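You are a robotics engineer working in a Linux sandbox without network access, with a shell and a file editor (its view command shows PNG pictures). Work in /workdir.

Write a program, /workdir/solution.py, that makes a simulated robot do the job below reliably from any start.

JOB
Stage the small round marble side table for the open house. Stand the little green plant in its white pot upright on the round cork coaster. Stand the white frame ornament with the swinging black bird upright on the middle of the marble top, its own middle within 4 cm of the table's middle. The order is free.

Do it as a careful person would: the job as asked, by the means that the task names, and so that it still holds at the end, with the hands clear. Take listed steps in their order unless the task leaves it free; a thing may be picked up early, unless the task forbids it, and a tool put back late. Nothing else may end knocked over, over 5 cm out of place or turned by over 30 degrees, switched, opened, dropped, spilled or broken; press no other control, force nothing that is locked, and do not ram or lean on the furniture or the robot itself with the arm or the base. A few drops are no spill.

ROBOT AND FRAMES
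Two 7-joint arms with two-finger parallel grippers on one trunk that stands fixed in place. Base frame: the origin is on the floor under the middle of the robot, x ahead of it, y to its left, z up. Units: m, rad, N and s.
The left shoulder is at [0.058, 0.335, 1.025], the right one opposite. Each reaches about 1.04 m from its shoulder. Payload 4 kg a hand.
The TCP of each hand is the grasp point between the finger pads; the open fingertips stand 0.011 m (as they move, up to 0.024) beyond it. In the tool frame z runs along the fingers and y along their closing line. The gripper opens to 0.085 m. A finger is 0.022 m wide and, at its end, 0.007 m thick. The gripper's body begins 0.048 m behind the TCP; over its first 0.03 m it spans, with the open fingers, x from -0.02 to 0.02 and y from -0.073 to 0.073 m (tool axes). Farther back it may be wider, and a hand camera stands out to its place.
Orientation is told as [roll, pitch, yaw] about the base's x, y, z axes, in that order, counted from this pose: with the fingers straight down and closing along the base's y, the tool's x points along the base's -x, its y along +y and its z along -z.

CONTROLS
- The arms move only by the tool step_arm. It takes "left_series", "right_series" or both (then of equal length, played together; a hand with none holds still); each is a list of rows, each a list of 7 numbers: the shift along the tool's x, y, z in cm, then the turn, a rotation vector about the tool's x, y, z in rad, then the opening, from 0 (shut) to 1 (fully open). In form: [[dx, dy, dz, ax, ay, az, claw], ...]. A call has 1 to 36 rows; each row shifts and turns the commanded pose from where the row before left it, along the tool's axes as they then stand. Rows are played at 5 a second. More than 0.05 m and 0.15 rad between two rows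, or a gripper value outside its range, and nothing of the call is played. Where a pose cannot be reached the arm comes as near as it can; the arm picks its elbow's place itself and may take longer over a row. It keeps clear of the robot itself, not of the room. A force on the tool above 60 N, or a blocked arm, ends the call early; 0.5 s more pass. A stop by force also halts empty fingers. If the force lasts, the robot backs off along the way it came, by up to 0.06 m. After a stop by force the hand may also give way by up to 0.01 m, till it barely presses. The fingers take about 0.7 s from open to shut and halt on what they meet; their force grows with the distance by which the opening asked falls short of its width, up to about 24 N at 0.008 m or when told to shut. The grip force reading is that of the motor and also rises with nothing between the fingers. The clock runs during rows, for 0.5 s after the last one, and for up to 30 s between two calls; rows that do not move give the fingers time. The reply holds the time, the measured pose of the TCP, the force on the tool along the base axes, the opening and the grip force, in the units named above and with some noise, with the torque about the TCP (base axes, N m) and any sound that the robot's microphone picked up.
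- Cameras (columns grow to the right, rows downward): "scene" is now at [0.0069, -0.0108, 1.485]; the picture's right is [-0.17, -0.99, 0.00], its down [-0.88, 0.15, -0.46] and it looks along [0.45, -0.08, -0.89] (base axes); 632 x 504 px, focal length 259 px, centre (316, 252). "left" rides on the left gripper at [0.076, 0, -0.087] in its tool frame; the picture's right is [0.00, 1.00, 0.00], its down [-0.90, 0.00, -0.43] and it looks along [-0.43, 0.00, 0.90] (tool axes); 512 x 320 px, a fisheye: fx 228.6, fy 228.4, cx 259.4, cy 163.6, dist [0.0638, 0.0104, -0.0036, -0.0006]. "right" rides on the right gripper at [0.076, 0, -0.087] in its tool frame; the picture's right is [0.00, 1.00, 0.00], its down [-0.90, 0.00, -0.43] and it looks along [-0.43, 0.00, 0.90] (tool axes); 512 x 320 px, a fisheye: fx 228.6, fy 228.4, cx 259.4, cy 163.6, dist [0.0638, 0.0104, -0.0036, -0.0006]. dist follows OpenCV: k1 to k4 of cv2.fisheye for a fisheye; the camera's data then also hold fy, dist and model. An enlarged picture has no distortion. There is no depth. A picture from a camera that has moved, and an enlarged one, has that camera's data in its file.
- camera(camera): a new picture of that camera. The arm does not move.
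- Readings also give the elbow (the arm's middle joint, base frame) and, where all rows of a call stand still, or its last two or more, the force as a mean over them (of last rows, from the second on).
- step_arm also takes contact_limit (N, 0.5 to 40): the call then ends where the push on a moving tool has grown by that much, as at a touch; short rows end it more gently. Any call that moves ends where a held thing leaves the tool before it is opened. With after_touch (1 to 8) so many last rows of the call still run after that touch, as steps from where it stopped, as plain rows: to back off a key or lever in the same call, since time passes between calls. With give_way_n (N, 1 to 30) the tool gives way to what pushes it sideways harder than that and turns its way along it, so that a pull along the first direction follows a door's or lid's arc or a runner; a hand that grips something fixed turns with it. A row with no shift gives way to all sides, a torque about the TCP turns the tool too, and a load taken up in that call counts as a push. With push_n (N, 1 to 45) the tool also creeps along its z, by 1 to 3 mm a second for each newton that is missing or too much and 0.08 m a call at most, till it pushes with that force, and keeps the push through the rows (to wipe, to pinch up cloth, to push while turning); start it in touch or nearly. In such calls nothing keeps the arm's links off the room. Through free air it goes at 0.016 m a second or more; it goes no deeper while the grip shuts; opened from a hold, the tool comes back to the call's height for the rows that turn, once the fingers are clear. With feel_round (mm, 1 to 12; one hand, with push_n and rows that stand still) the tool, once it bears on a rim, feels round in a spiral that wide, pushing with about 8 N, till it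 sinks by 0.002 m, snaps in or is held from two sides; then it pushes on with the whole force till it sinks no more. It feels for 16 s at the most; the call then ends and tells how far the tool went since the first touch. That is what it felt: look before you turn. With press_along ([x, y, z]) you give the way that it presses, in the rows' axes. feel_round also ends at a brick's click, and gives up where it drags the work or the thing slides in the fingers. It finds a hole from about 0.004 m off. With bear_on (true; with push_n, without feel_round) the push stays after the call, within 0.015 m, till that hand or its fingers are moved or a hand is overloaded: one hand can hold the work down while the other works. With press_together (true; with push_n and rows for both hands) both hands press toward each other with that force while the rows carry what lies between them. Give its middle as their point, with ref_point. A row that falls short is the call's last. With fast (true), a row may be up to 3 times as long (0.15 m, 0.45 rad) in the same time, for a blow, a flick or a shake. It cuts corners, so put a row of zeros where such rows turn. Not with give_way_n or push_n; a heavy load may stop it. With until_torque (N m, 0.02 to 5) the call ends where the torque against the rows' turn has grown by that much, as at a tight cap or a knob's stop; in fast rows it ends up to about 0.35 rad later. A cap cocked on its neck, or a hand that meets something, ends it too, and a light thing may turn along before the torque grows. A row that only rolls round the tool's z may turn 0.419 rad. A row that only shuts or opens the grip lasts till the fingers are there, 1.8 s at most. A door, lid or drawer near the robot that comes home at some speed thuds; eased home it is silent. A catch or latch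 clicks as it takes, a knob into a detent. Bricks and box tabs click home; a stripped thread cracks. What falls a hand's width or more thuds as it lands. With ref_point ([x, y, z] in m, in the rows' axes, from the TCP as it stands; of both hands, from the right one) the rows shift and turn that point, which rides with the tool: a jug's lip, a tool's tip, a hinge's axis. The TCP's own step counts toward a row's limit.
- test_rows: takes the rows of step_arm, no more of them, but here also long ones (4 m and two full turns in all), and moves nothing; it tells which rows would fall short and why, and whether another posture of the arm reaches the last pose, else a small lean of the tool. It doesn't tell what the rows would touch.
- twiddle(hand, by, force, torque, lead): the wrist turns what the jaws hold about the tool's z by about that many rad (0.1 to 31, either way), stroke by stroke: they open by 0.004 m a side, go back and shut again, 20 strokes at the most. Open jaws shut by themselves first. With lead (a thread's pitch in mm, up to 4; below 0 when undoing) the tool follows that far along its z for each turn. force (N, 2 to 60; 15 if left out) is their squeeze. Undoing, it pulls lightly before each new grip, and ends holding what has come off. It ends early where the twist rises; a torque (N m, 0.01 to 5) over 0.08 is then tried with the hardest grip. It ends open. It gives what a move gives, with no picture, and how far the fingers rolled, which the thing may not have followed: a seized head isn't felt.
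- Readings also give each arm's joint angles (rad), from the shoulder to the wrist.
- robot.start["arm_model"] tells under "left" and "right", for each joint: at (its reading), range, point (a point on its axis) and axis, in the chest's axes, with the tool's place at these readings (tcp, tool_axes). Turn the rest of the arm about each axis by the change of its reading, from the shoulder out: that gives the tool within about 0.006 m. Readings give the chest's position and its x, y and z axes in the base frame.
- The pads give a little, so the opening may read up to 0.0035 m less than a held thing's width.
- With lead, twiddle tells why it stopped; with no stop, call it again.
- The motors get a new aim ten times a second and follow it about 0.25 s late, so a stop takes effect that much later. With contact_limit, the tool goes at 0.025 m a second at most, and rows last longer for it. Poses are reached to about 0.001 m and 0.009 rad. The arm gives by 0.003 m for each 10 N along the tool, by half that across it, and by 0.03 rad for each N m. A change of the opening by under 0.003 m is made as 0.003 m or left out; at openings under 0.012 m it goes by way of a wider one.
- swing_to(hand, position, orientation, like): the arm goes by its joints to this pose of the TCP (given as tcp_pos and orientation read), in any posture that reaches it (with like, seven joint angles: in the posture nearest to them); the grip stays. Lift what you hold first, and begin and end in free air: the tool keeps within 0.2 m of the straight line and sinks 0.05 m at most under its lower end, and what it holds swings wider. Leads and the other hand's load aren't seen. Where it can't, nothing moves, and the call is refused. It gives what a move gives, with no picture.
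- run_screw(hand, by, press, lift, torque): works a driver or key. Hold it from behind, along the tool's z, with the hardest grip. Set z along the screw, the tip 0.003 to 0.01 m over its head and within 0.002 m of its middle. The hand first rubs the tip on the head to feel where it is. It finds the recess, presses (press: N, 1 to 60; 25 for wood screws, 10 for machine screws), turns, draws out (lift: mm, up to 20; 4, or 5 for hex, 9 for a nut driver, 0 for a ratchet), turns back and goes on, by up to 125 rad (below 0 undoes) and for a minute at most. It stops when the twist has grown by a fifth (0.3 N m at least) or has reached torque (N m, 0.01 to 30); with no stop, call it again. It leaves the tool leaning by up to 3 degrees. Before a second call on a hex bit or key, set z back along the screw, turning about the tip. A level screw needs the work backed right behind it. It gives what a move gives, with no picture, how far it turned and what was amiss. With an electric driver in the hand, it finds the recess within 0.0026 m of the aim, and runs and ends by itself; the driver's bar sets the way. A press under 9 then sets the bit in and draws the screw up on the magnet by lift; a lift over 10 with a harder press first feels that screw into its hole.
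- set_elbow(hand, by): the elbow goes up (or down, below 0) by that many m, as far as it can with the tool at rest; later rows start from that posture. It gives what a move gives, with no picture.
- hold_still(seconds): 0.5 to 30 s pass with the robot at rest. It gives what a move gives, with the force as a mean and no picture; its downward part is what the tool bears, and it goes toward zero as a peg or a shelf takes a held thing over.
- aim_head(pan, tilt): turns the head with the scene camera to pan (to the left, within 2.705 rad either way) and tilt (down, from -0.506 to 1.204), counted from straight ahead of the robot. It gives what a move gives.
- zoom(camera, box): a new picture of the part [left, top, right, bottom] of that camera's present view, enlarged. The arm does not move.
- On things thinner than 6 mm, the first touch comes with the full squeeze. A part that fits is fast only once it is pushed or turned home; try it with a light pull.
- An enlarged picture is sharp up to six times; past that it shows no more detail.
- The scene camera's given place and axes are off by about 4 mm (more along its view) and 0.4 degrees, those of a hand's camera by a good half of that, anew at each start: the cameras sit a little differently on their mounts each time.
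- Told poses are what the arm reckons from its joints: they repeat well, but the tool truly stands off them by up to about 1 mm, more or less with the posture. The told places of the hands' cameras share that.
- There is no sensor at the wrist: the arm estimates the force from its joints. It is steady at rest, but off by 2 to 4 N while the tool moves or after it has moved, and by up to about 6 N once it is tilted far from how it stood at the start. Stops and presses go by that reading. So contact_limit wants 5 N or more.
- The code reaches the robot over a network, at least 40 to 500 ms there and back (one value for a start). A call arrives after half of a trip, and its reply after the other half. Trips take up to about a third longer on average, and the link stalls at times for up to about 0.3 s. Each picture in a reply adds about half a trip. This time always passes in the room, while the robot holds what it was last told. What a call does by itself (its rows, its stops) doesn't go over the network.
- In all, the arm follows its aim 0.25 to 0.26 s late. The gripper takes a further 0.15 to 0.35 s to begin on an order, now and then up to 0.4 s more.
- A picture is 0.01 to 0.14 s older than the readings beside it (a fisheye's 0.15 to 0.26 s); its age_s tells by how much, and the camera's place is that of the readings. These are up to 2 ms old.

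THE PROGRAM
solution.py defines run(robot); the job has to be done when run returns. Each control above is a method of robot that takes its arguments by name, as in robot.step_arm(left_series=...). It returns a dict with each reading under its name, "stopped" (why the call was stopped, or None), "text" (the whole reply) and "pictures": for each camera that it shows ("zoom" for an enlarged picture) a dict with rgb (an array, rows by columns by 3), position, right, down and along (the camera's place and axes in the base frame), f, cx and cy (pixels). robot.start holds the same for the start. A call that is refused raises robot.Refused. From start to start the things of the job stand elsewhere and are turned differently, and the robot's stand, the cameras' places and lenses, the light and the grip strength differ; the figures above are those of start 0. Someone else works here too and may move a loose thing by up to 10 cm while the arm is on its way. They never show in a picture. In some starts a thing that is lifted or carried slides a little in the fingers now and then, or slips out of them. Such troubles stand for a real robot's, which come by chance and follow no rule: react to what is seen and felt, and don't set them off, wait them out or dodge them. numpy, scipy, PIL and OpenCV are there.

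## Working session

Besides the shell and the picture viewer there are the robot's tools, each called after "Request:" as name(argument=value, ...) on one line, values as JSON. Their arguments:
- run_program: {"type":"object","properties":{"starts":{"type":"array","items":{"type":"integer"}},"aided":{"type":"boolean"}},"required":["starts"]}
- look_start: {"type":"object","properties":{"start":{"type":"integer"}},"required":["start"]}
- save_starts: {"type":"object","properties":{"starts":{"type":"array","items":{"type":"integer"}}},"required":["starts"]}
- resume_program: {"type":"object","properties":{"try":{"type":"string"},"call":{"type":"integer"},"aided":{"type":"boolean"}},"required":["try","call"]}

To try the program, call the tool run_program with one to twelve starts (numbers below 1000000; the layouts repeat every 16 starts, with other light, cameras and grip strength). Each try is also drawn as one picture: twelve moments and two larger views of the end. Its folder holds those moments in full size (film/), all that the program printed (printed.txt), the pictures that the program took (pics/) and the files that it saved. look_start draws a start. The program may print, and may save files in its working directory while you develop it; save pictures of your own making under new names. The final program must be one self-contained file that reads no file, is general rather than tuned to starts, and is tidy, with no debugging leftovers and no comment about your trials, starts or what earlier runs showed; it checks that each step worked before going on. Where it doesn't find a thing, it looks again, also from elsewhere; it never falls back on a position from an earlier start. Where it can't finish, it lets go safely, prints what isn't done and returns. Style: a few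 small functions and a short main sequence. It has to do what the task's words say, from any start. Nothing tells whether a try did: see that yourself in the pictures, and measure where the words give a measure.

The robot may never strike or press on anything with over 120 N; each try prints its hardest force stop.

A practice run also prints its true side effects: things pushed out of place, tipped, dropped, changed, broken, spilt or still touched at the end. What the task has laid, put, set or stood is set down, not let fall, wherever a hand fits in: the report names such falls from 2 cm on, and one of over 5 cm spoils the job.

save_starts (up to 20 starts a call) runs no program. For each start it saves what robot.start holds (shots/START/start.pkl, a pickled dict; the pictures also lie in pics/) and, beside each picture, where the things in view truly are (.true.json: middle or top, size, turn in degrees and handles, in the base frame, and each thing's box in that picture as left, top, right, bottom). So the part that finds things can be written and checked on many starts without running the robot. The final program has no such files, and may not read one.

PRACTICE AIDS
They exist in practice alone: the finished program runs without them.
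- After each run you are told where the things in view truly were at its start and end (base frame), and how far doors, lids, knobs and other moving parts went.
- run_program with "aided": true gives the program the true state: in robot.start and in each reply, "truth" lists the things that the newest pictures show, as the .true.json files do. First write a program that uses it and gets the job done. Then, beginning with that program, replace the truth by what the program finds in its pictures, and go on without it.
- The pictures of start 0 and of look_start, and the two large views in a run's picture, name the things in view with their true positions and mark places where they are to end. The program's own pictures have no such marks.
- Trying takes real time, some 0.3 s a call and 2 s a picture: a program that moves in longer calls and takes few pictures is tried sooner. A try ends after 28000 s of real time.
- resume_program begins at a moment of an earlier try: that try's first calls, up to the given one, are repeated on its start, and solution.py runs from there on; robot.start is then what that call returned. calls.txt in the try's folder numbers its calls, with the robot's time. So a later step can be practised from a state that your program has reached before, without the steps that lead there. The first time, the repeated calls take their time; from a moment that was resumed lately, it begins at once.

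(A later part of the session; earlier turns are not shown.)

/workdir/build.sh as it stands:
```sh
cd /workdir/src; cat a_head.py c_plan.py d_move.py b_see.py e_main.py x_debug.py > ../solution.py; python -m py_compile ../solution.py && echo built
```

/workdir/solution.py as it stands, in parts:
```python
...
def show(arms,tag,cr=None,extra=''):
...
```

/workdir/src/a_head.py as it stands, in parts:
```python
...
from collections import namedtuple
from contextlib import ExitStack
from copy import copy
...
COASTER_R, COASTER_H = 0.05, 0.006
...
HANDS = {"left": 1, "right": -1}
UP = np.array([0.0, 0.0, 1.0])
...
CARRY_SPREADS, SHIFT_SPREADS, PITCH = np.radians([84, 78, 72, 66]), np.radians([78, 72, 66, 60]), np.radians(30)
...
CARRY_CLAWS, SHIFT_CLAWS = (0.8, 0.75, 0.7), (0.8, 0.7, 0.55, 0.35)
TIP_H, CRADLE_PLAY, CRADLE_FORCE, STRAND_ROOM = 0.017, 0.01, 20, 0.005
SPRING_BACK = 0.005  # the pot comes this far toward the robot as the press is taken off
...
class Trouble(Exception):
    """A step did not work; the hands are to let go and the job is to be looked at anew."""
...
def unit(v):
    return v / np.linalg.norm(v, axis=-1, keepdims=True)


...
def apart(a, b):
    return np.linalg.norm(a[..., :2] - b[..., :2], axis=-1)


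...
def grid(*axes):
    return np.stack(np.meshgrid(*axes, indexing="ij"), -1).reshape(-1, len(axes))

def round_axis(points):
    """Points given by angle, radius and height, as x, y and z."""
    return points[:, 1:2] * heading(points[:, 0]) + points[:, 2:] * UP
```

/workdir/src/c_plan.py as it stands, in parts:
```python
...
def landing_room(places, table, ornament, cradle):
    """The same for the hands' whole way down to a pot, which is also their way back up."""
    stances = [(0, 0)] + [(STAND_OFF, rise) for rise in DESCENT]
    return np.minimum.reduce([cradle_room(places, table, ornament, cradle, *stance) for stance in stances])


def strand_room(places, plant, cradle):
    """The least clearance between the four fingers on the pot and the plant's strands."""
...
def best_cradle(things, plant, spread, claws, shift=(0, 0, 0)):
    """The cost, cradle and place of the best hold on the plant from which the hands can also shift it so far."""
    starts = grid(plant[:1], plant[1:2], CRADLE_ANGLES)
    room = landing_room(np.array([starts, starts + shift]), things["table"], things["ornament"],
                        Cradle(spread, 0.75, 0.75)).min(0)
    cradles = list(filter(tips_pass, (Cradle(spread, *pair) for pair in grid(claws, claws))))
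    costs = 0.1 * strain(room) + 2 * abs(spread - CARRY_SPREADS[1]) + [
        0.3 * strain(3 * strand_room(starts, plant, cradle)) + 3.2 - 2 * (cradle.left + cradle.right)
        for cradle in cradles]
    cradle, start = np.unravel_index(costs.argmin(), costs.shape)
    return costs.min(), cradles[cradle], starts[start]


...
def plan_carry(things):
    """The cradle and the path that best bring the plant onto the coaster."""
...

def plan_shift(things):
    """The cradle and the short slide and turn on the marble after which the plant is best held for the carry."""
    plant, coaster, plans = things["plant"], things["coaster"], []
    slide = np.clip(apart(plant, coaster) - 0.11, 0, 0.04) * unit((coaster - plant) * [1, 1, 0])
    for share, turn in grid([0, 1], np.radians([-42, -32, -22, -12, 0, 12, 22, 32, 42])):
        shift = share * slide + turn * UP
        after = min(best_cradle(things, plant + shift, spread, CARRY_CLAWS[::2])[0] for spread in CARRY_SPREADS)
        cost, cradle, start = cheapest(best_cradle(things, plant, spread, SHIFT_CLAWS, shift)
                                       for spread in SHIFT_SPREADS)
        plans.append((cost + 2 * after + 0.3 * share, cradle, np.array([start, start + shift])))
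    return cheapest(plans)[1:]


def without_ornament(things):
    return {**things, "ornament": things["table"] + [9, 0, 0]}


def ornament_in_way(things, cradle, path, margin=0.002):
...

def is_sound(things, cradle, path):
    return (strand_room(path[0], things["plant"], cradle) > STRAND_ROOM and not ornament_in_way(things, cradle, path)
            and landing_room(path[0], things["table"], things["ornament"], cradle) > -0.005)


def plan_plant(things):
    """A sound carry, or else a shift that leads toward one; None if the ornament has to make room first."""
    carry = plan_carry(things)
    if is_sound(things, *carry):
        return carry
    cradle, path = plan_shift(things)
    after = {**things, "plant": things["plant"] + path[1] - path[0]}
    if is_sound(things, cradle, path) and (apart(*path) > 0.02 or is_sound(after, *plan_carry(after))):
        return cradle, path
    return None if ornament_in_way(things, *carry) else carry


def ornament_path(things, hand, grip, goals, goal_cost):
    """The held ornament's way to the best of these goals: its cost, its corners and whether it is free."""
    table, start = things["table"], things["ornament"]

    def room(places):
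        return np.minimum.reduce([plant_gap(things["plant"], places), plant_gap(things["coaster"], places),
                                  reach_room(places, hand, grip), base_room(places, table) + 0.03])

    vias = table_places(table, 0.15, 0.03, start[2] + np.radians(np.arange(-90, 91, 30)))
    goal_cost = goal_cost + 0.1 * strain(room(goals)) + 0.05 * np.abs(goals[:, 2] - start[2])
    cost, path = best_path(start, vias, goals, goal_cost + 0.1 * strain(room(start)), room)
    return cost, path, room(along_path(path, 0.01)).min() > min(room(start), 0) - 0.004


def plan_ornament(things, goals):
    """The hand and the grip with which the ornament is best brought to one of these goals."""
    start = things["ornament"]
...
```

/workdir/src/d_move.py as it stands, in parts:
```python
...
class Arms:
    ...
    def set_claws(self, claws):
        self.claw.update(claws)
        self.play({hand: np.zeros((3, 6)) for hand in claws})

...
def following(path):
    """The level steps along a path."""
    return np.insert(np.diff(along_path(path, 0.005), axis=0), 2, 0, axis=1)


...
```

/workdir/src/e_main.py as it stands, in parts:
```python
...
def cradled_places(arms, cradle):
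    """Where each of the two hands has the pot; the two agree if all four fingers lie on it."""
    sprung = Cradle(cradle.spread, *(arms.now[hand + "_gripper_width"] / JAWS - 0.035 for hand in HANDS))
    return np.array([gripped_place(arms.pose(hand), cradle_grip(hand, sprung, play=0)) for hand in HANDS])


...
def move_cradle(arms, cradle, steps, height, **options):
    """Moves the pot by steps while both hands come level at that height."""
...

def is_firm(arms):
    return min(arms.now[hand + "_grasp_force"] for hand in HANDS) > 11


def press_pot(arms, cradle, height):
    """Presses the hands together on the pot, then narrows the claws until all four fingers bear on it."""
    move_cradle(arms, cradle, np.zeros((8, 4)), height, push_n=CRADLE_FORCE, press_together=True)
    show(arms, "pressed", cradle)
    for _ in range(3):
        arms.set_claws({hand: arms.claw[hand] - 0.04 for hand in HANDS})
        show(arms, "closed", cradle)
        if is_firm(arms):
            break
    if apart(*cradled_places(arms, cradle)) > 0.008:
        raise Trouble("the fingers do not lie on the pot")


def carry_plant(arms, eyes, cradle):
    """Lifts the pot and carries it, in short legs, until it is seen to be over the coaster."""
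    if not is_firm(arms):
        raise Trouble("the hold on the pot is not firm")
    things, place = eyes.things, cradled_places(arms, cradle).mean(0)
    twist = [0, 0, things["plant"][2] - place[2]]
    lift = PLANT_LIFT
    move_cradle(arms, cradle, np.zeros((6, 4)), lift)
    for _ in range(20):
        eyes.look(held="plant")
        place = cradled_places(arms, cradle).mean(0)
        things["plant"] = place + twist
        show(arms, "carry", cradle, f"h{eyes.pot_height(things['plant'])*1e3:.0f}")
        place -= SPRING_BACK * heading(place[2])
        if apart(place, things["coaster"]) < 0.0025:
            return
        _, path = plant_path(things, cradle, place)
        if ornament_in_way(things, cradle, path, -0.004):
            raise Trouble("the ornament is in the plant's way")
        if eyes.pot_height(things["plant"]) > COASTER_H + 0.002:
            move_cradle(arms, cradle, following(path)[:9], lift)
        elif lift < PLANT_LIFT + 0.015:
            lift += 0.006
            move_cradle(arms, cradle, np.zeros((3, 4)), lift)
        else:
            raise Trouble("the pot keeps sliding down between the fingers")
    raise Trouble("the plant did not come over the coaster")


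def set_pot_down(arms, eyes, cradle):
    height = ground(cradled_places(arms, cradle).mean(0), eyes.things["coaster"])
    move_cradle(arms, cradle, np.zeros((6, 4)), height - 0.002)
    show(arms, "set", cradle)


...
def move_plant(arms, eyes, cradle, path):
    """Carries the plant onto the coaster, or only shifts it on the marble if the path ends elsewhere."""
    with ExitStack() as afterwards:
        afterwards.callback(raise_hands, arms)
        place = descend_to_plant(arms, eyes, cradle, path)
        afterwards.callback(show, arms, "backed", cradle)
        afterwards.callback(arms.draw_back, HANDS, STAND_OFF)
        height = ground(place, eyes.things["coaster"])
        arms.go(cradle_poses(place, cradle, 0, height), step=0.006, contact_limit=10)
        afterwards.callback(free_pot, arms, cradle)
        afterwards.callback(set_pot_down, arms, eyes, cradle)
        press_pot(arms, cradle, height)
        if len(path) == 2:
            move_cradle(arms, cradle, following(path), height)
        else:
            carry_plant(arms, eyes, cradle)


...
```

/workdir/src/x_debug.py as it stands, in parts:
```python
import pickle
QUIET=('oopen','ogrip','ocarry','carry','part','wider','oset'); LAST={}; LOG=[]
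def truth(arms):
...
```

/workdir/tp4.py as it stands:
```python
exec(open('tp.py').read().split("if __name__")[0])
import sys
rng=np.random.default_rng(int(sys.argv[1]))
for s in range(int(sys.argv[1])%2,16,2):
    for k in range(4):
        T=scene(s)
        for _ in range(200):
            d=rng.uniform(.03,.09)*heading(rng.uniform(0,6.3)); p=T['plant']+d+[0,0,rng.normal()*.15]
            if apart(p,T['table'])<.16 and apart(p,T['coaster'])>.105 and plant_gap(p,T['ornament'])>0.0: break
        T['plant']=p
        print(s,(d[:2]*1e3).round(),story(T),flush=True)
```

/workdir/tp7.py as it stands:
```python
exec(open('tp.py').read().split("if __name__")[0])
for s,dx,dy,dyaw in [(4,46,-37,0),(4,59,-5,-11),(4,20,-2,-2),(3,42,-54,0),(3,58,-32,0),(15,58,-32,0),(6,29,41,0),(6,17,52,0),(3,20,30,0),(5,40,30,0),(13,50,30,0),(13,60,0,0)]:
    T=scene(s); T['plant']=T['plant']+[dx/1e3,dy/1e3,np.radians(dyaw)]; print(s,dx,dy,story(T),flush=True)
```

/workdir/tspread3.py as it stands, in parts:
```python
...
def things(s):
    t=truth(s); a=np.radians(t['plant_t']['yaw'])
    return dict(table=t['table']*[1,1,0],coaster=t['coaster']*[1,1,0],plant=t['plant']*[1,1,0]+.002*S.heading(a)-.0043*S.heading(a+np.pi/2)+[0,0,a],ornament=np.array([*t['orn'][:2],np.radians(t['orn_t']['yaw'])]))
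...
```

```bash
cd /workdir; sed -i 's/2 \* abs(spread - CARRY_SPREADS\[1\])/20 * (spread - CARRY_SPREADS[1]) ** 2/' src/c_plan.py; sed -i 's/STRAND_ROOM = 0.017, 0.01, 20, 0.005/STRAND_ROOM = 0.017, 0.01, 20, 0.004/' src/a_head.py; (python tp.py > a.txt & python tp7.py > b.txt; wait); cat a.txt b.txt
```

```text
0  carry[72 0.80 0.80 a6>12 s10.1 r18] 1.3s
1  carry[78 0.80 0.75 a4>4 s10.1 r43] 1.2s
2  carry[78 0.80 0.80 a-4>-1 s9.0 r38] 1.2s
3  carry[66 0.70 0.80 a-12>-12 s4.0 r13] 1.2s
4  carry[66 0.70 0.80 a-14>-14 s5.3 r18] 1.2s
5  carry[72 0.80 0.70 a-4>-4 s5.2 r24] 1.3s
6  carry[72 0.70 0.75 a14>-19 s7.3 r10] 1.2s
7  carry[72 0.70 0.80 a-4>-10 s4.9 r32] 1.2s
8  carry[72 0.80 0.80 a4>-11 s7.9 r15] 1.2s
9  carry[78 0.80 0.70 a0>-9 s10.5 r25] 1.3s
10  carry[78 0.75 0.80 a0>0 s8.8 r20] 1.3s
11  carry[66 0.80 0.70 a8>2 s5.2 r29] 1.2s
12  carry[72 0.80 0.80 a6>-12 s10.1 r5] 1.1s
13  carry[78 0.70 0.80 a-8>-8 s7.5 r23] 1.1s
14  carry[78 0.80 0.75 a0>-9 s9.9 r-0] 1.1s
15  shift40[66 0.80 0.35 a-22>-44 s8.4 r21] carry[78 0.75 0.80 a-12>-12 s9.2 r30] 9.9s
4 46 -37  PARK NOWAY
4 59 -5  PARK shift40[60 0.80 0.35 a-6>-18 s5.6 r2] carry[66 0.80 0.70 a-10>-10 s6.4 r13]
4 20 -2  shift40[60 0.55 0.80 a-14>-14 s7.3 r19] carry[66 0.70 0.80 a-16>-16 s5.3 r14]
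3 42 -54  shift40[60 0.55 0.80 a-12>10 s4.3 r23] carry[66 0.80 0.70 a4>1 s5.0 r31]
3 58 -32  carry[66 0.70 0.80 a-10>-10 s2.1 r-17]
15 58 -32  carry[66 0.80 0.70 a-30>-3 s0.9 r13]
6 29 41  shift40[60 0.80 0.35 a-10>-22 s7.9 r26] carry[72 0.70 0.75 a2>-19 s7.3 r10]
6 17 52  carry[72 0.80 0.80 a8>-22 s4.1 r8]
3 20 30  carry[66 0.70 0.80 a-10>-10 s2.1 r-3]
5 40 30  carry[72 0.80 0.70 a-6>-6 s4.8 r4]
13 50 30  shift40[66 0.35 0.70 a-6>-6 s8.2 r26] carry[72 0.70 0.80 a-12>-12 s5.9 r9]
13 60 0  shift40[66 0.55 0.80 a-10>-10 s5.1 r13] carry[72 0.70 0.80 a-12>-12 s5.9 r4]
```

```bash
cd /workdir; python - <<'E'
p='src/c_plan.py'; s=open(p).read()
a=s.index("def plan_shift("); b=s.index("def without_ornament")
s=s[:a]+s[b:]
old=s[s.index("def is_sound("):s.index("def ornament_path")]
new='''def is_sound(things, cradle, path):
    return (strand_room(path[0], things["plant"], cradle) > STRAND_ROOM and not ornament_in_way(things, cradle, path)
            and landing_room(path[[0, -1]], things["table"], things["ornament"], cradle).min() > -0.008)


def plan_shift(things):
    """The cradle and the short slide and turn on the marble that best lead to a sound carry, if there are any."""
    plant, coaster, plans = things["plant"], things["coaster"], []

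    def hold_cost(place):
        return min(best_cradle(things, place, spread, CARRY_CLAWS[::2])[0] for spread in CARRY_SPREADS)

    before = hold_cost(plant)
    slide = np.clip(apart(plant, coaster) - 0.11, 0, 0.04) * unit((coaster - plant) * [1, 1, 0])
    for share, turn in grid([0, 1], np.radians([-42, -32, -22, -12, 0, 12, 22, 32, 42])):
        shift = share * slide + turn * UP
        after = hold_cost(plant + shift)
        if after < before - 1 or np.hypot(*shift[:2]) > 0.02:
            for spread in SHIFT_SPREADS:
                cost, cradle, start = best_cradle(things, plant, spread, SHIFT_CLAWS, shift)
                plans.append((cost + 2 * after + 0.3 * share, cradle, np.array([start, start + shift])))
    return next((plan[1:] for plan in sorted(plans, key=lambda plan: plan[0]) if is_sound(things, *plan[1:])), None)


def plan_plant(things):
    """A sound carry, or else a shift that leads toward one; None if the ornament has to make room first."""
    carry = plan_carry(things)
    if is_sound(things, *carry):
        return carry
    return plan_shift(things) or (None if ornament_in_way(things, *carry) else carry)


'''
s=s.replace(old,new)
open(p,'w').write(s)
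E
(python tp4.py 0 > a.txt &  python tp4.py 1 > b.txt; wait); cat a.txt b.txt | grep -E "shift|PARK|s[0-3]\.|r-"; python tp7.py
```

```text
0 [80. 17.]  shift0[60 0.80 0.35 a-16>-48 s11.2 r1] carry[72 0.80 0.80 a-34>14 s9.7 r17]
4 [ 46. -37.]  PARK shift0[66 0.70 0.35 a6>-6 s9.1 r9] PARK shift40[72 0.70 0.55 a0>0 s11.7 r18] shift24[72 0.80 0.55 a-2>-2 s9.1 r32] LOOP
6 [29. 41.]  shift40[60 0.80 0.35 a-8>-20 s9.1 r36] carry[72 0.70 0.75 a4>-20 s6.7 r11]
6 [17. 52.]  shift40[60 0.80 0.35 a2>-20 s9.9 r40] carry[72 0.70 0.75 a6>-21 s7.0 r10]
3 [ 58. -32.]  shift40[60 0.55 0.80 a-8>4 s5.1 r16] carry[66 0.80 0.70 a0>0 s4.9 r22]
3 [ 42. -54.]  shift40[72 0.55 0.35 a2>-10 s8.8 r2] carry[72 0.80 0.70 a4>-5 s5.4 r26]
3 [ 25. -38.]  shift40[66 0.80 0.35 a10>-12 s5.8 r13] carry[72 0.80 0.70 a0>-3 s5.3 r29]
5 [ 22. -27.]  shift40[66 0.80 0.35 a-6>-18 s7.9 r10] carry[72 0.80 0.70 a-10>-10 s4.9 r27]
11 [ 26. -63.]  shift0[60 0.35 0.55 a-34>-12 s10.2 r28] carry[72 0.80 0.70 a-28>-10 s5.2 r32]
13 [  4. -45.]  shift35[66 0.55 0.80 a-6>-18 s4.3 r13] carry[72 0.70 0.75 a-18>-18 s6.8 r19]
15 [ 58. -32.]  shift40[60 0.80 0.35 a-22>-44 s6.7 r11] carry[78 0.80 0.75 a-28>-13 s7.0 r3]
15 [53. 28.]  shift40[60 0.80 0.35 a-28>-40 s10.3 r30] carry[78 0.80 0.75 a-20>-14 s6.7 r16]
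15 [29. 32.]  shift40[60 0.80 0.35 a-20>-42 s11.0 r39] carry[78 0.80 0.75 a-16>-13 s9.3 r27]
4 46 -37  PARK NOWAY
4 59 -5  PARK shift40[60 0.80 0.35 a-6>-18 s5.6 r2] carry[66 0.80 0.70 a-10>-10 s6.4 r13]
4 20 -2  shift40[60 0.55 0.80 a-14>-14 s7.3 r19] carry[66 0.70 0.80 a-16>-16 s5.3 r14]
3 42 -54  carry[66 0.70 0.80 a-12>-12 s4.0 r-8]
3 58 -32  shift0[60 0.55 0.80 a-12>0 s4.3 r4] carry[66 0.80 0.70 a-6>-6 s5.0 r3]
15 58 -32  shift40[60 0.80 0.35 a-32>-10 s8.6 r8] carry[66 0.70 0.80 a-34>-4 s4.1 r29]
6 29 41  shift40[60 0.80 0.35 a-10>-22 s7.9 r26] carry[72 0.70 0.75 a2>-19 s7.3 r10]
6 17 52  carry[72 0.80 0.80 a8>-22 s4.1 r8]
3 20 30  shift0[60 0.55 0.80 a-14>8 s4.9 r6] carry[66 0.80 0.70 a4>1 s5.0 r10]
5 40 30  carry[72 0.80 0.70 a-6>-6 s4.8 r4]
13 50 30  shift40[66 0.35 0.70 a-6>-6 s8.2 r26] carry[72 0.70 0.80 a-12>-12 s5.9 r9]
13 60 0  shift40[66 0.55 0.80 a-10>-10 s5.1 r13] carry[72 0.70 0.80 a-12>-12 s5.9 r4]
```

```bash
cd /workdir; sed -i "s/QUIET=('oopen',/QUIET=('pressed','oopen',/" src/x_debug.py; sh build.sh
```

```text
built
```

Request:
run_program(starts=[116,144,147,133,111,119,131,12,13,143], aided=true)

```text
start 116: the program ran to its end; ended at 207 s after 115 calls; force stops 0; side effects: none; picture: runs/039_start116/film.png
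truly, at the start (base frame, m): potted succulent middle [0.737, 0.05, 0.605], turned 48.0 degrees; coaster top [0.636, -0.075, 0.536], turned -32.0 degrees; swing ornament middle [0.805, -0.081, 0.659], turned -143.0 degrees; marble side table top [0.681, -0.033, 0.53], turned -45.0 degrees; bird swing middle [0.804, -0.081, 0.634], turned to -1.9 degrees (shut -70.0, open 70.0); coaster middle [0.636, -0.075, 0.533], turned -32.0 degrees; marble side table middle [0.681, -0.033, 0.265], turned -45.0 degrees
truly, at the end (base frame, m): potted succulent middle [0.629, -0.07, 0.611], turned 54.0 degrees; swing ornament middle [0.697, -0.008, 0.659], turned -52.0 degrees; marble side table top [0.681, -0.033, 0.53], turned -45.0 degrees; bird swing middle [0.697, -0.009, 0.634], turned to -1.6 degrees (shut -70.0, open 70.0); coaster middle [0.635, -0.076, 0.533], turned -32.0 degrees
truly, parts that move: bird swing turns from -70 (shut) to 70 (open) degrees: -1.9 at the start, -2.1 to -1.6 on the way, -1.6 at the end
plan [1.15 0.7  0.8 ] [-14.  -8. -14.] 0.0053
closed 70s g2 d0,0 z0 t0 y51 F20,22 w0.73,0.85 f17,20 e120,124  
set 116s g2 d2,0 z7 t2 y57 F20,22 w0.70,0.83 f23,24 e10,0  
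backed 125s g86 d26,-0 z6 t0 y54 F0,0 w0.97,1.00 f4,2 e-1,5  
Done: the plant stands on the middle of the coaster.
Done: the ornament stands on the middle of the table.
END plant 5 ornament 30

start 144: the program ran to its end; ended at 190 s after 113 calls; force stops 0; side effects: none; picture: runs/039_start144/film.png
truly, at the start (base frame, m): potted succulent middle [0.486, 0.114, 0.605], turned -45.0 degrees; coaster top [0.527, -0.054, 0.536], turned 35.0 degrees; swing ornament middle [0.637, 0.064, 0.659], turned 46.0 degrees; marble side table top [0.569, -0.007, 0.53], turned -45.0 degrees; bird swing middle [0.638, 0.064, 0.634], turned to -1.9 degrees (shut -70.0, open 70.0); coaster middle [0.527, -0.054, 0.533], turned 35.0 degrees
truly, at the end (base frame, m): potted succulent middle [0.534, -0.047, 0.611], turned -45.0 degrees; swing ornament middle [0.588, 0.018, 0.659], turned -38.0 degrees; marble side table top [0.569, -0.007, 0.53], turned -45.0 degrees; bird swing middle [0.589, 0.018, 0.634], turned to -1.4 degrees (shut -70.0, open 70.0); coaster middle [0.527, -0.055, 0.533], turned 35.0 degrees
truly, parts that move: bird swing turns from -70 (shut) to 70 (open) degrees: -1.9 at the start, -2.3 to -0.5 on the way, -1.4 at the end
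plan [1.26 0.8  0.8 ] [ 6. 16. 12.] 0.0101
closed 65s g3 d1,-1 z0 t0 y-48 F26,22 w0.83,0.82 f19,20 e-38,165  
set 104s g2 d1,-1 z5 t0 y-44 F17,18 w0.80,0.79 f23,22 e6,2  
backed 110s g92 d15,1 z6 t0 y-45 F0,0 w0.76,0.77 f1,2 e6,4  
Done: the plant stands on the middle of the coaster.
Done: the ornament stands on the middle of the table.
END plant 6 ornament 31

start 147: the program ran to its end; ended at 213 s after 112 calls; force stops 0; side effects: none; picture: runs/039_start147/film.png
truly, at the start (base frame, m): potted succulent middle [0.718, 0.231, 0.605], turned 155.0 degrees; coaster top [0.659, 0.061, 0.536], turned -45.0 degrees; swing ornament middle [0.878, 0.138, 0.659], turned 36.0 degrees; marble side table top [0.754, 0.172, 0.53], turned -45.0 degrees; coaster middle [0.659, 0.061, 0.533], turned -45.0 degrees; bird swing middle [0.879, 0.137, 0.634], turned to -1.9 degrees (shut -70.0, open 70.0); marble side table middle [0.754, 0.172, 0.265], turned -45.0 degrees
truly, at the end (base frame, m): potted succulent middle [0.658, 0.055, 0.611], turned 153.0 degrees; swing ornament middle [0.757, 0.17, 0.659], turned -1.0 degrees; marble side table top [0.754, 0.172, 0.53], turned -45.0 degrees; bird swing middle [0.757, 0.17, 0.634], turned to -1.5 degrees (shut -70.0, open 70.0); coaster middle [0.659, 0.061, 0.533], turned -45.0 degrees
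truly, parts that move: bird swing turns from -70 (shut) to 70 (open) degrees: -1.9 at the start, -1.9 to -0.8 on the way, -1.5 at the end
plan [1.15 0.7  0.8 ] [-12.  -8. -12.] 0.0042
closed 81s g1 d0,-0 z0 t0 y155 F20,22 w0.72,0.83 f18,21 e66,177  
set 126s g2 d-0,1 z6 t0 y157 F19,21 w0.72,0.83 f19,20 e4,-3  
backed 134s g86 d19,-3 z6 t0 y153 F0,0 w0.86,0.86 f0,2 e-1,-1  
Done: the plant stands on the middle of the coaster.
Done: the ornament stands on the middle of the table.
END plant 2 ornament 4

start 133: the program ran to its end; ended at 206 s after 113 calls; force stops 0; side effects: none; picture: runs/039_start133/film.png
truly, at the start (base frame, m): potted succulent middle [0.665, 0.242, 0.605], turned 128.0 degrees; coaster top [0.567, 0.102, 0.536], turned 68.0 degrees; swing ornament middle [0.782, 0.143, 0.659], turned 41.0 degrees; marble side table top [0.654, 0.142, 0.53], turned -45.0 degrees; coaster middle [0.567, 0.102, 0.533], turned 68.0 degrees; bird swing middle [0.783, 0.142, 0.634], turned to -1.9 degrees (shut -70.0, open 70.0)
truly, at the end (base frame, m): potted succulent middle [0.562, 0.088, 0.611], turned 116.0 degrees; swing ornament middle [0.664, 0.152, 0.659], turned 113.0 degrees; marble side table top [0.654, 0.142, 0.53], turned -45.0 degrees; bird swing middle [0.664, 0.153, 0.634], turned to -1.6 degrees (shut -70.0, open 70.0); coaster middle [0.567, 0.102, 0.533], turned 68.0 degrees
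truly, parts that move: bird swing turns from -70 (shut) to 70 (open) degrees: -1.9 at the start, -1.9 to -0.8 on the way, -1.6 at the end
plan [1.26 0.8  0.7 ] [-6. -8. -6.] 0.0052
closed 74s g1 d-0,-1 z0 t1 y128 F42,25 w0.83,0.70 f19,20 e106,146  
set 114s g2 d-0,1 z6 t0 y126 F41,20 w0.83,0.69 f19,20 e4,-2  
backed 123s g88 d16,-3 z6 t0 y116 F0,0 w0.86,0.87 f4,2 e-2,-10  
Done: the plant stands on the middle of the coaster.
Done: the ornament stands on the middle of the table.
END plant 11 ornament 14

start 111: the program ran to its end; ended at 355 s after 213 calls; force stops 0; side effects: none; picture: runs/039_start111/film.png
truly, at the start (base frame, m): potted succulent middle [0.591, 0.044, 0.605], turned -149.0 degrees; coaster top [0.48, -0.107, 0.536], turned 118.0 degrees; swing ornament middle [0.684, -0.065, 0.659], turned 45.0 degrees; marble side table top [0.585, 0.002, 0.53], turned -45.0 degrees; bird swing middle [0.685, -0.066, 0.634], turned to -1.9 degrees (shut -70.0, open 70.0); coaster middle [0.48, -0.107, 0.533], turned 118.0 degrees; marble side table middle [0.585, 0.002, 0.265], turned -45.0 degrees
truly, at the end (base frame, m): potted succulent middle [0.479, -0.114, 0.611], turned -169.0 degrees; swing ornament middle [0.586, 0.003, 0.659], turned 95.0 degrees; marble side table top [0.585, 0.002, 0.53], turned -45.0 degrees; bird swing middle [0.587, 0.004, 0.634], turned to -2.0 degrees (shut -70.0, open 70.0); coaster middle [0.48, -0.106, 0.533], turned 118.0 degrees
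truly, parts that move: bird swing turns from -70 (shut) to 70 (open) degrees: -1.9 at the start, -2.1 to 1.4 on the way, -2 at the end
plan [1.15 0.8  0.35] [-22. -44.] 0.0078
closed 67s g3 d1,-0 z0 t0 y-150 F18,2 w0.81,0.32 f4,1 e112,154  row 3 (right hand): the held thing left the 
closed 69s g5 d2,-1 z0 t0 y-150 F20,0 w0.79,0.28 f4,1 e114,153  
closed 71s g3 d1,-1 z0 t0 y-150 F25,2 w0.79,0.24 f4,1 e114,153  
set 76s g6 d2,-3 z0 t0 y-172 F24,2 w0.76,0.24 f7,3 e91,119  
backed 80s g89 d15,-16 z0 t0 y-176 F0,0 w0.68,0.23 f1,4 e91,114  
plan [1.36 0.75 0.8 ] [-18. -16. -15.] 0.0092
closed 138s g3 d1,-0 z0 t0 y-174 F20,22 w0.78,0.84 f19,20 e98,115  
STOP 146s g3 d-0,4 z16 t4 y-164 F3,26 w0.70,0.96 f2,1 e81,93  row 5 (left hand): the held thing left the t
set 148s g3 d-1,1 z2 t2 y-164 F0,26 w0.72,0.95 f0,2 e80,91  
backed 155s g97 d8,-4 z0 t0 y-162 F0,0 w0.72,0.96 f1,3 e80,87  
Looking again: the hands lost their hold on the pot.
plan [1.36 0.8  0.7 ] [ -8. -20.  -8.] 0.009
closed 204s g2 d-0,0 z0 t0 y-162 F26,19 w0.84,0.73 f21,18 e88,86  
set 234s g2 d-1,-0 z6 t0 y-172 F26,17 w0.93,0.72 f17,14 e3,-3  
backed 243s g94 d7,-4 z6 t0 y-169 F0,0 w0.96,0.76 f1,3 e-4,-4  
oslip 290s tcp-bar [-4.  3. 15.] z1 t3 bird1.4 w10.0 f[2.4, -1.4, 1.7] off58  
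Looking again: the ornament has slid down in the fingers.
Done: the plant stands on the middle of the coaster.
Done: the ornament stands on the middle of the table.
END plant 6 ornament 1

start 119: the program ran to its end; ended at 161 s after 113 calls; force stops 0; side effects: none; picture: runs/039_start119/film.png
truly, at the start (base frame, m): potted succulent middle [0.597, 0.111, 0.605], turned -16.0 degrees; coaster top [0.523, -0.072, 0.536], turned -17.0 degrees; swing ornament middle [0.728, -0.014, 0.659], turned -127.0 degrees; marble side table top [0.605, 0.043, 0.53], turned -45.0 degrees; coaster middle [0.523, -0.072, 0.533], turned -17.0 degrees; bird swing middle [0.727, -0.014, 0.634], turned to -1.9 degrees (shut -70.0, open 70.0); marble side table middle [0.605, 0.043, 0.265], turned -45.0 degrees
truly, at the end (base frame, m): potted succulent middle [0.521, -0.064, 0.611], turned -24.0 degrees; swing ornament middle [0.607, 0.045, 0.659], turned -68.0 degrees; marble side table top [0.605, 0.043, 0.53], turned -45.0 degrees; bird swing middle [0.607, 0.045, 0.634], turned to -1.4 degrees (shut -70.0, open 70.0); coaster middle [0.523, -0.072, 0.533], turned -17.0 degrees
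truly, parts that move: bird swing turns from -70 (shut) to 70 (open) degrees: -1.9 at the start, -3.2 to -1.4 on the way, -1.4 at the end
plan [1.26 0.7  0.8 ] [ -4.  -7. -10.] 0.0048
closed 56s g1 d0,0 z0 t0 y-15 F17,19 w0.72,0.86 f19,18 e83,179  
set 92s g1 d1,0 z6 t0 y-21 F17,19 w0.72,0.86 f24,25 e7,2  
backed 100s g82 d18,1 z6 t0 y-24 F0,0 w0.86,1.00 f3,4 e-2,3  
Done: the plant stands on the middle of the coaster.
Done: the ornament stands on the middle of the table.
END plant 4 ornament 3

start 131: the program ran to its end; ended at 196 s after 112 calls; force stops 0; side effects: none; picture: runs/039_start131/film.png
truly, at the start (base frame, m): potted succulent middle [0.718, 0.231, 0.605], turned 155.0 degrees; coaster top [0.659, 0.061, 0.536], turned -45.0 degrees; swing ornament middle [0.878, 0.138, 0.659], turned 36.0 degrees; marble side table top [0.754, 0.172, 0.53], turned -45.0 degrees; coaster middle [0.659, 0.061, 0.533], turned -45.0 degrees
truly, at the end (base frame, m): potted succulent middle [0.657, 0.057, 0.611], turned 156.0 degrees; swing ornament middle [0.76, 0.174, 0.659], turned 0.0 degrees; marble side table top [0.754, 0.172, 0.53], turned -45.0 degrees; bird swing middle [0.761, 0.174, 0.634], turned to -1.4 degrees (shut -70.0, open 70.0); coaster middle [0.658, 0.061, 0.533], turned -45.0 degrees
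truly, parts that move: bird swing turns from -70 (shut) to 70 (open) degrees: -1.9 at the start, -1.9 to -0.6 on the way, -1.4 at the end
plan [1.15 0.7  0.8 ] [-12.  -8. -12.] 0.0042
closed 72s g1 d-1,-1 z0 t1 y156 F24,24 w0.72,0.83 f17,20 e64,183  
set 113s g2 d-1,1 z7 t1 y159 F21,23 w0.71,0.82 f19,19 e4,3  
backed 121s g94 d17,-3 z6 t0 y156 F0,0 w0.76,0.86 f1,1 e-1,1  
Done: the plant stands on the middle of the coaster.
Done: the ornament stands on the middle of the table.
END plant 1 ornament 6

start 12: the program ran to its end; ended at 243 s after 116 calls; force stops 0; side effects: none; picture: runs/039_start12/film.png
truly, at the start (base frame, m): potted succulent middle [0.459, 0.104, 0.605], turned -45.0 degrees; coaster top [0.483, -0.159, 0.536], turned -166.0 degrees; swing ornament middle [0.63, 0.023, 0.659], turned 34.0 degrees; marble side table top [0.542, -0.016, 0.53], turned -45.0 degrees; bird swing middle [0.631, 0.023, 0.634], turned to -1.9 degrees (shut -70.0, open 70.0); coaster middle [0.483, -0.159, 0.533], turned -166.0 degrees; marble side table middle [0.542, -0.016, 0.265], turned -45.0 degrees
truly, at the end (base frame, m): potted succulent middle [0.495, -0.153, 0.611], turned -72.0 degrees; swing ornament middle [0.543, -0.016, 0.659], turned 22.0 degrees; marble side table top [0.542, -0.016, 0.53], turned -45.0 degrees; bird swing middle [0.544, -0.016, 0.634], turned to -1.6 degrees (shut -70.0, open 70.0); coaster middle [0.483, -0.159, 0.533], turned -166.0 degrees
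truly, parts that move: bird swing turns from -70 (shut) to 70 (open) degrees: -1.9 at the start, -1.9 to -1.3 on the way, -1.6 at the end
plan [1.26 0.8  0.8 ] [  6.  -8. -12.] 0.0101
closed 82s g1 d1,0 z0 t0 y-47 F20,19 w0.83,0.84 f19,19 e-23,257  
set 148s g1 d1,-0 z6 t1 y-67 F25,17 w0.77,0.83 f20,21 e11,-4  
backed 157s g92 d13,-4 z6 t0 y-72 F0,0 w0.87,0.74 f2,1 e9,3  
Done: the plant stands on the middle of the coaster.
Done: the ornament stands on the middle of the table.
END plant 9 ornament 1

start 13: the program ran to its end; ended at 194 s after 108 calls; force stops 0; side effects: none; picture: runs/039_start13/film.png
truly, at the start (base frame, m): potted succulent middle [0.704, 0.062, 0.605], turned -172.0 degrees; coaster top [0.619, -0.095, 0.536], turned -45.0 degrees; swing ornament middle [0.767, -0.116, 0.659], turned -137.0 degrees; marble side table top [0.753, -0.034, 0.53], turned -45.0 degrees; coaster middle [0.619, -0.095, 0.533], turned -45.0 degrees; bird swing middle [0.766, -0.115, 0.634], turned to -1.9 degrees (shut -70.0, open 70.0)
truly, at the end (base frame, m): potted succulent middle [0.619, -0.103, 0.611], turned -175.0 degrees; swing ornament middle [0.756, -0.032, 0.659], turned -105.0 degrees; marble side table top [0.753, -0.034, 0.53], turned -45.0 degrees; bird swing middle [0.756, -0.032, 0.634], turned to -1.7 degrees (shut -70.0, open 70.0); coaster middle [0.617, -0.096, 0.533], turned -45.0 degrees
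truly, parts that move: bird swing turns from -70 (shut) to 70 (open) degrees: -1.9 at the start, -2.1 to -1.7 on the way, -1.7 at the end
plan [1.36 0.7  0.8 ] [-8. -8. -8.] 0.0061
closed 70s g1 d0,-1 z0 t0 y-174 F20,25 w0.72,0.83 f19,19 e95,167  
set 116s g2 d-0,-0 z6 t0 y-177 F21,19 w0.72,0.81 f21,23 e9,0  
backed 125s g90 d10,-0 z6 t0 y-175 F0,0 w0.76,0.97 f2,0 e-0,-3  
Done: the plant stands on the middle of the coaster.
Done: the ornament stands on the middle of the table.
END plant 3 ornament 4

start 143: the program ran to its end; ended at 238 s after 143 calls; force stops 0; side effects: none; picture: runs/039_start143/film.png
truly, at the start (base frame, m): potted succulent middle [0.591, 0.044, 0.605], turned -149.0 degrees; coaster top [0.48, -0.107, 0.536], turned 118.0 degrees; swing ornament middle [0.684, -0.065, 0.659], turned 45.0 degrees; marble side table top [0.585, 0.002, 0.53], turned -45.0 degrees; bird swing middle [0.685, -0.066, 0.634], turned to -1.9 degrees (shut -70.0, open 70.0); marble side table middle [0.585, 0.002, 0.265], turned -45.0 degrees; coaster middle [0.48, -0.107, 0.533], turned 118.0 degrees
truly, at the end (base frame, m): potted succulent middle [0.483, -0.114, 0.611], turned -172.0 degrees; swing ornament middle [0.587, 0.005, 0.659], turned 95.0 degrees; marble side table top [0.585, 0.002, 0.53], turned -45.0 degrees; bird swing middle [0.586, 0.005, 0.634], turned to -1.5 degrees (shut -70.0, open 70.0); coaster middle [0.48, -0.106, 0.533], turned 118.0 degrees
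truly, parts that move: bird swing turns from -70 (shut) to 70 (open) degrees: -1.9 at the start, -1.9 to -0.6 on the way, -1.5 at the end
plan [1.15 0.8  0.35] [-22. -44.] 0.0078
closed 69s g2 d0,-0 z0 t0 y-150 F12,0 w0.77,0.26 f5,5 e115,155  row 2 (right hand): the held thing left the 
closed 70s g3 d5,-4 z0 t0 y-154 F1,0 w0.83,0.27 f5,4 e119,153  row 3 (left hand): the held thing left the t
closed 72s g5 d2,-1 z0 t0 y-155 F3,1 w0.65,0.24 f4,3 e118,151  row 2 (left hand): the held thing left the t
set 77s g6 d3,-3 z0 t0 y-170 F1,0 w0.68,0.24 f3,1 e97,118  
backed 80s g88 d15,-14 z0 t0 y-170 F0,0 w0.68,0.24 f2,1 e97,118  
plan [1.36 0.8  0.7 ] [-14. -20. -14.] 0.009
closed 139s g1 d-0,-0 z0 t0 y-170 F27,27 w0.83,0.73 f20,22 e102,120  
set 168s g1 d0,0 z6 t0 y-172 F27,26 w0.82,0.72 f21,20 e7,-3  
backed 174s g90 d8,-2 z6 t0 y-172 F0,0 w0.87,0.77 f2,1 e0,-4  
Done: the plant stands on the middle of the coaster.
Done: the ornament stands on the middle of the table.
END plant 4 ornament 4
```

```bash
cd /workdir; python - <<'E'
p='src/e_main.py'; s=open(p).read()
old=s[s.index("def is_firm("):s.index("def carry_plant")]
new='''def tighten_cradle(arms, cradle):
    """Narrows the claws on the pot until all four fingers bear on it."""
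    for _ in range(3):
        arms.set_claws({hand: arms.claw[hand] - 0.04 for hand in HANDS})
        show(arms, "closed", cradle)
        if min(arms.now[hand + "_grasp_force"] for hand in HANDS) > 11:
            return
    raise Trouble("the hold on the pot is not firm")


def take_pot(arms, cradle, height, firmly):
    move_cradle(arms, cradle, np.zeros((8, 4)), height, push_n=CRADLE_FORCE, press_together=True)
    show(arms, "pressed", cradle)
    if firmly:
        tighten_cradle(arms, cradle)
    if apart(*cradled_places(arms, cradle)) > 0.008:
        raise Trouble("the fingers do not lie on the pot")


'''
s=s.replace(old,new)
s=s.replace('''    if not is_firm(arms):
        raise Trouble("the hold on the pot is not firm")
''','')
s=s.replace('''        press_pot(arms, cradle, height)
        if len(path) == 2:
            move_cradle(arms, cradle, following(path), height)
        else:
            carry_plant(arms, eyes, cradle)
''','''        carried = apart(path[-1], eyes.things["coaster"]) < COASTER_R / 2
        take_pot(arms, cradle, height, firmly=carried)
        if carried:
            carry_plant(arms, eyes, cradle)
        else:
            move_cradle(arms, cradle, following(path), height)
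''')
s=s.replace('''        carried = apart(path[-1], eyes.things["coaster"]) < COASTER_R / 2
''','')
s=s.replace('''    """Carries the plant onto the coaster, or only shifts it on the marble if the path ends elsewhere."""
''','''    """Carries the plant onto the coaster, or only shifts it on the marble if the path ends elsewhere."""
    carried = apart(path[-1], eyes.things["coaster"]) < 0.001
''')
s=s.replace('''    move_cradle(arms, cradle, np.zeros((6, 4)), height - 0.002)
    show(arms, "set", cradle)
''','''    for _ in range(3):
        with suppress(Trouble):
            move_cradle(arms, cradle, np.zeros((6, 4)), height - 0.002)
            show(arms, "set", cradle)
            return
''')
open(p,'w').write(s)
p='src/a_head.py'; s=open(p).read()
s=s.replace("from contextlib import ExitStack","from contextlib import ExitStack, suppress")
s=s.replace('''.reshape(-1, len(axes))

def round_axis''','''.reshape(-1, len(axes))


def round_axis''')
open(p,'w').write(s)
E
cat > final.sh <<'E'
cd /workdir/src; cat a_head.py c_plan.py d_move.py b_see.py e_main.py | grep -vE '^\s*show\(|# DEBUG|callback\(show' > ../solution.py; cd ..
python - <<'P'
import re
s=open('solution.py').read()
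s=re.sub(r'\n+(# -{10,})',r'\n\n\n\1',s).rstrip()+'\n'
open('solution.py','w').write(s)
P
python -m py_compile solution.py && echo final; awk 'length>120' solution.py; wc solution.py
E
sh final.sh; python -m pyflakes solution.py; sed -n '/the plant$/,$p' solution.py
```

```text
final
    """The names of the things that are not yet where they belong; a coaster near the middle keeps the ornament off it."""
  929  5081 42240 solution.py
# ---------------------------------------------------------------- the plant

def cradle_poses(place, *stance):
    return {hand: pose_at(place, cradle_grip(hand, *stance)) for hand in HANDS}


def cradled_places(arms, cradle):
    """Where each of the two hands has the pot; the two agree if all four fingers lie on it."""
    sprung = Cradle(cradle.spread, *(arms.now[hand + "_gripper_width"] / JAWS - 0.035 for hand in HANDS))
    return np.array([gripped_place(arms.pose(hand), cradle_grip(hand, sprung, play=0)) for hand in HANDS])


def cradle_heights(arms, cradle):
    return np.array([arms.pose(hand)[0][2] - TOP - cradle_grip(hand, cradle)[0][2] for hand in HANDS])


def move_cradle(arms, cradle, steps, height, **options):
    """Moves the pot by steps while both hands come level at that height."""
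    place, series = cradled_places(arms, cradle).mean(0), {}
    poses = cradle_poses(place, cradle)
    for hand, now in zip(HANDS, cradle_heights(arms, cradle)):
        series[hand] = rows_for(steps + rising(height - now, len(steps)), poses[hand][1])
    pot = (place - arms.pose("right")[0]) * [1, 1, 0] @ poses["right"][1]
    if arms.play(series, ref_point=pot.tolist(), **options):
        raise Trouble("the hands lost their hold on the pot")


def has_moved(old, new):
    return apart(old, new) > 0.015 or np.cos(new[2] - old[2]) < np.cos(0.15)


def descend_to_plant(arms, eyes, cradle, path):
    """Brings both hands down beside the pot, with a fresh look at each stage; returns the pot's place."""
    arms.claw.update(left=cradle.left, right=cradle.right)
    things, place, plant = eyes.things, path[0].copy(), eyes.things["plant"]
    for rise in DESCENT:
        guard = {"step": 0.015, "contact_limit": 10} if rise < DESCENT[0] else {}
        arms.go(cradle_poses(place, cradle, STAND_OFF, rise + ground(place, things["coaster"])), **guard)
        eyes.look()
        if has_moved(plant, things["plant"]) or ornament_in_way(things, cradle, path, -0.004):
            raise Trouble("the things have been moved")
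        place[:2] = things["plant"][:2]
    return place


def tighten_cradle(arms, cradle):
    """Narrows the claws on the pot until all four fingers bear on it."""
    for _ in range(3):
        arms.set_claws({hand: arms.claw[hand] - 0.04 for hand in HANDS})
        if min(arms.now[hand + "_grasp_force"] for hand in HANDS) > 11:
            return
    raise Trouble("the hold on the pot is not firm")


def take_pot(arms, cradle, height, firmly):
    move_cradle(arms, cradle, np.zeros((8, 4)), height, push_n=CRADLE_FORCE, press_together=True)
    if firmly:
        tighten_cradle(arms, cradle)
    if apart(*cradled_places(arms, cradle)) > 0.008:
        raise Trouble("the fingers do not lie on the pot")


def carry_plant(arms, eyes, cradle):
    """Lifts the pot and carries it, in short legs, until it is seen to be over the coaster."""
    things, place = eyes.things, cradled_places(arms, cradle).mean(0)
    twist = [0, 0, things["plant"][2] - place[2]]
    lift = PLANT_LIFT
    move_cradle(arms, cradle, np.zeros((6, 4)), lift)
    for _ in range(20):
        eyes.look(held="plant")
        place = cradled_places(arms, cradle).mean(0)
        things["plant"] = place + twist
        place -= SPRING_BACK * heading(place[2])
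        if apart(place, things["coaster"]) < 0.0025:
            return
        _, path = plant_path(things, cradle, place)
        if ornament_in_way(things, cradle, path, -0.004):
            raise Trouble("the ornament is in the plant's way")
        if eyes.pot_height(things["plant"]) > COASTER_H + 0.002:
            move_cradle(arms, cradle, following(path)[:9], lift)
        elif lift < PLANT_LIFT + 0.015:
            lift += 0.006
            move_cradle(arms, cradle, np.zeros((3, 4)), lift)
        else:
            raise Trouble("the pot keeps sliding down between the fingers")
    raise Trouble("the plant did not come over the coaster")


def set_pot_down(arms, eyes, cradle):
    height = ground(cradled_places(arms, cradle).mean(0), eyes.things["coaster"])
    for _ in range(3):
        with suppress(Trouble):
            move_cradle(arms, cradle, np.zeros((6, 4)), height - 0.002)
            return


def free_pot(arms, cradle):
    """Parts the hands little by little, and opens any fingers that are still sprung onto the pot."""
    sprung = []
    for _ in range(10):
        left, right = cradled_places(arms, cradle)
        across = heading((left[2] + right[2] + np.pi) / 2)
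        if sprung:
            arms.set_claws({hand: min(arms.claw[hand] + 0.1, 1.0) for hand in sprung})
        elif (left - right) @ across < 0.012:
            arms.move({hand: (arms.pose(hand)[0] + 0.008 * side * across, arms.pose(hand)[1])
                       for hand, side in HANDS.items()}, step=0.003)
        sprung = [hand for hand in HANDS if arms.now[hand + "_grasp_force"] > 3 and arms.claw[hand] < 1]


def raise_hands(arms):
    """Takes both hands straight up over the things, tipping them forward to spare the elbows."""
    poses = {}
    for hand in HANDS:
        position, axes = arms.pose(hand)
        rise = max(TOP + 0.32 - position[2], 0)
        poses[hand] = position + rise * UP, axes @ Rotation.from_rotvec([0, -rise, 0]).as_matrix()
    arms.move(poses)


def move_plant(arms, eyes, cradle, path):
    """Carries the plant onto the coaster, or only shifts it on the marble if the path ends elsewhere."""
    carried = apart(path[-1], eyes.things["coaster"]) < 0.001
    with ExitStack() as afterwards:
        afterwards.callback(raise_hands, arms)
        place = descend_to_plant(arms, eyes, cradle, path)
        afterwards.callback(arms.draw_back, HANDS, STAND_OFF)
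        height = ground(place, eyes.things["coaster"])
        arms.go(cradle_poses(place, cradle, 0, height), step=0.006, contact_limit=10)
        afterwards.callback(free_pot, arms, cradle)
        afterwards.callback(set_pot_down, arms, eyes, cradle)
        take_pot(arms, cradle, height, firmly=carried)
        if carried:
            carry_plant(arms, eyes, cradle)
        else:
            move_cradle(arms, cradle, following(path), height)


# ---------------------------------------------------------------- the ornament

def over_bar(place, grip, back):
    position, axes = pose_at(place, grip)
    return position - back * axes[:, 2], axes


def holds_bar(arms, hand):
    return 0.006 < arms.now[hand + "_gripper_width"] < 0.018


def descend_to_ornament(arms, eyes, hand, grip):
    """Brings the open fingers astride the top bar, with a fresh look at each stage."""
    place = eyes.things["ornament"]
    for back in HOVER:
        guard = {"step": 0.012, "contact_limit": 8} if back < HOVER[0] else {}
        arms.go({hand: over_bar(place, grip, back)}, **guard)
        eyes.look()
        if has_moved(place, eyes.things["ornament"]):
            raise Trouble("the ornament has been moved")
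        place = eyes.things["ornament"]
    arms.go({hand: over_bar(place, grip, 0)}, step=0.005)


def carry_ornament(arms, eyes, hand, grip, goals_of):
    """Lifts the ornament and carries it to the best of its goals, feeling for its weight after each short leg."""
    unloaded = arms.now[hand + "_contact_force"][2]

    def carry(steps):
        stopped = arms.carry(hand, steps)
        if stopped or not holds_bar(arms, hand) or arms.now[hand + "_contact_force"][2] > unloaded - 2.3:
            raise Trouble("the ornament has slid down in the fingers")

    carry(rising(ORNAMENT_LIFT, 4))
    eyes.look(held="ornament")
    things = {**eyes.things, "ornament": gripped_place(arms.pose(hand), grip)}
    _, path, free = ornament_path(things, hand, grip, *goals_of(things))
    if not free:
        raise Trouble("there is no free way for the ornament")
    steps = following(path)
    for i in range(0, len(steps), 4):
        carry(steps[i:i + 4])


def set_ornament_down(arms, hand):
    arms.carry(hand, rising(TOP + BAR_H - 0.001 - arms.pose(hand)[0][2], 8), contact_limit=7)


def move_ornament(arms, eyes, goals_of):
    hand, grip = plan_ornament(eyes.things, goals_of(eyes.things))
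    arms.claw[hand] = 1.0
    arms.travel(hand, over_bar(eyes.things["ornament"], grip, HOVER[0]), TOP_POSTURE)
    with ExitStack() as afterwards:
        afterwards.callback(arms.draw_back, [hand], 0.06)
        descend_to_ornament(arms, eyes, hand, grip)
        afterwards.callback(arms.set_claws, {hand: 0.8})
        arms.set_claws({hand: 0.25})
        arms.set_claws({hand: 0.0})
        if not holds_bar(arms, hand):
            raise Trouble("the fingers did not catch the bar")
        afterwards.callback(set_ornament_down, arms, hand)
        carry_ornament(arms, eyes, hand, grip, goals_of)


# ---------------------------------------------------------------- the job

def undone(things):
    """The names of the things that are not yet where they belong; a coaster near the middle keeps the ornament off it."""
    limits = {"plant": 0.013,
              "ornament": np.clip(0.132 - apart(things["coaster"], things["table"]), 0.022, MIDDLE_LIMIT - 0.002)}
    return [name for name, goal in GOALS.items() if apart(things[name], things[goal]) > limits[name]]


def take_step(arms, eyes, todo):
    """The plant goes first; the ornament makes room for it if it has to, and then goes to the middle."""
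    if "plant" not in todo:
        move_ornament(arms, eyes, middle_goals)
    elif plan := plan_plant(eyes.things):
        move_plant(arms, eyes, *plan)
    else:
        move_ornament(arms, eyes, parking_goals)


def run(robot):
    arms = Arms(robot)
    eyes, todo = Eyes(arms), list(GOALS)
    for steps_left in range(MOST_STEPS, -1, -1):
        try:
            todo = undone(eyes.survey())
            if not todo or not steps_left:
                break
            take_step(arms, eyes, todo)
        except Trouble as trouble:
            print(f"Looking again: {trouble}.")
    for name, goal in GOALS.items():
        print(f"Not done: the {name} is not seen" if name in todo else f"Done: the {name} stands",
              f"on the middle of the {goal}.")
python3.13: No module named pyflakes
```

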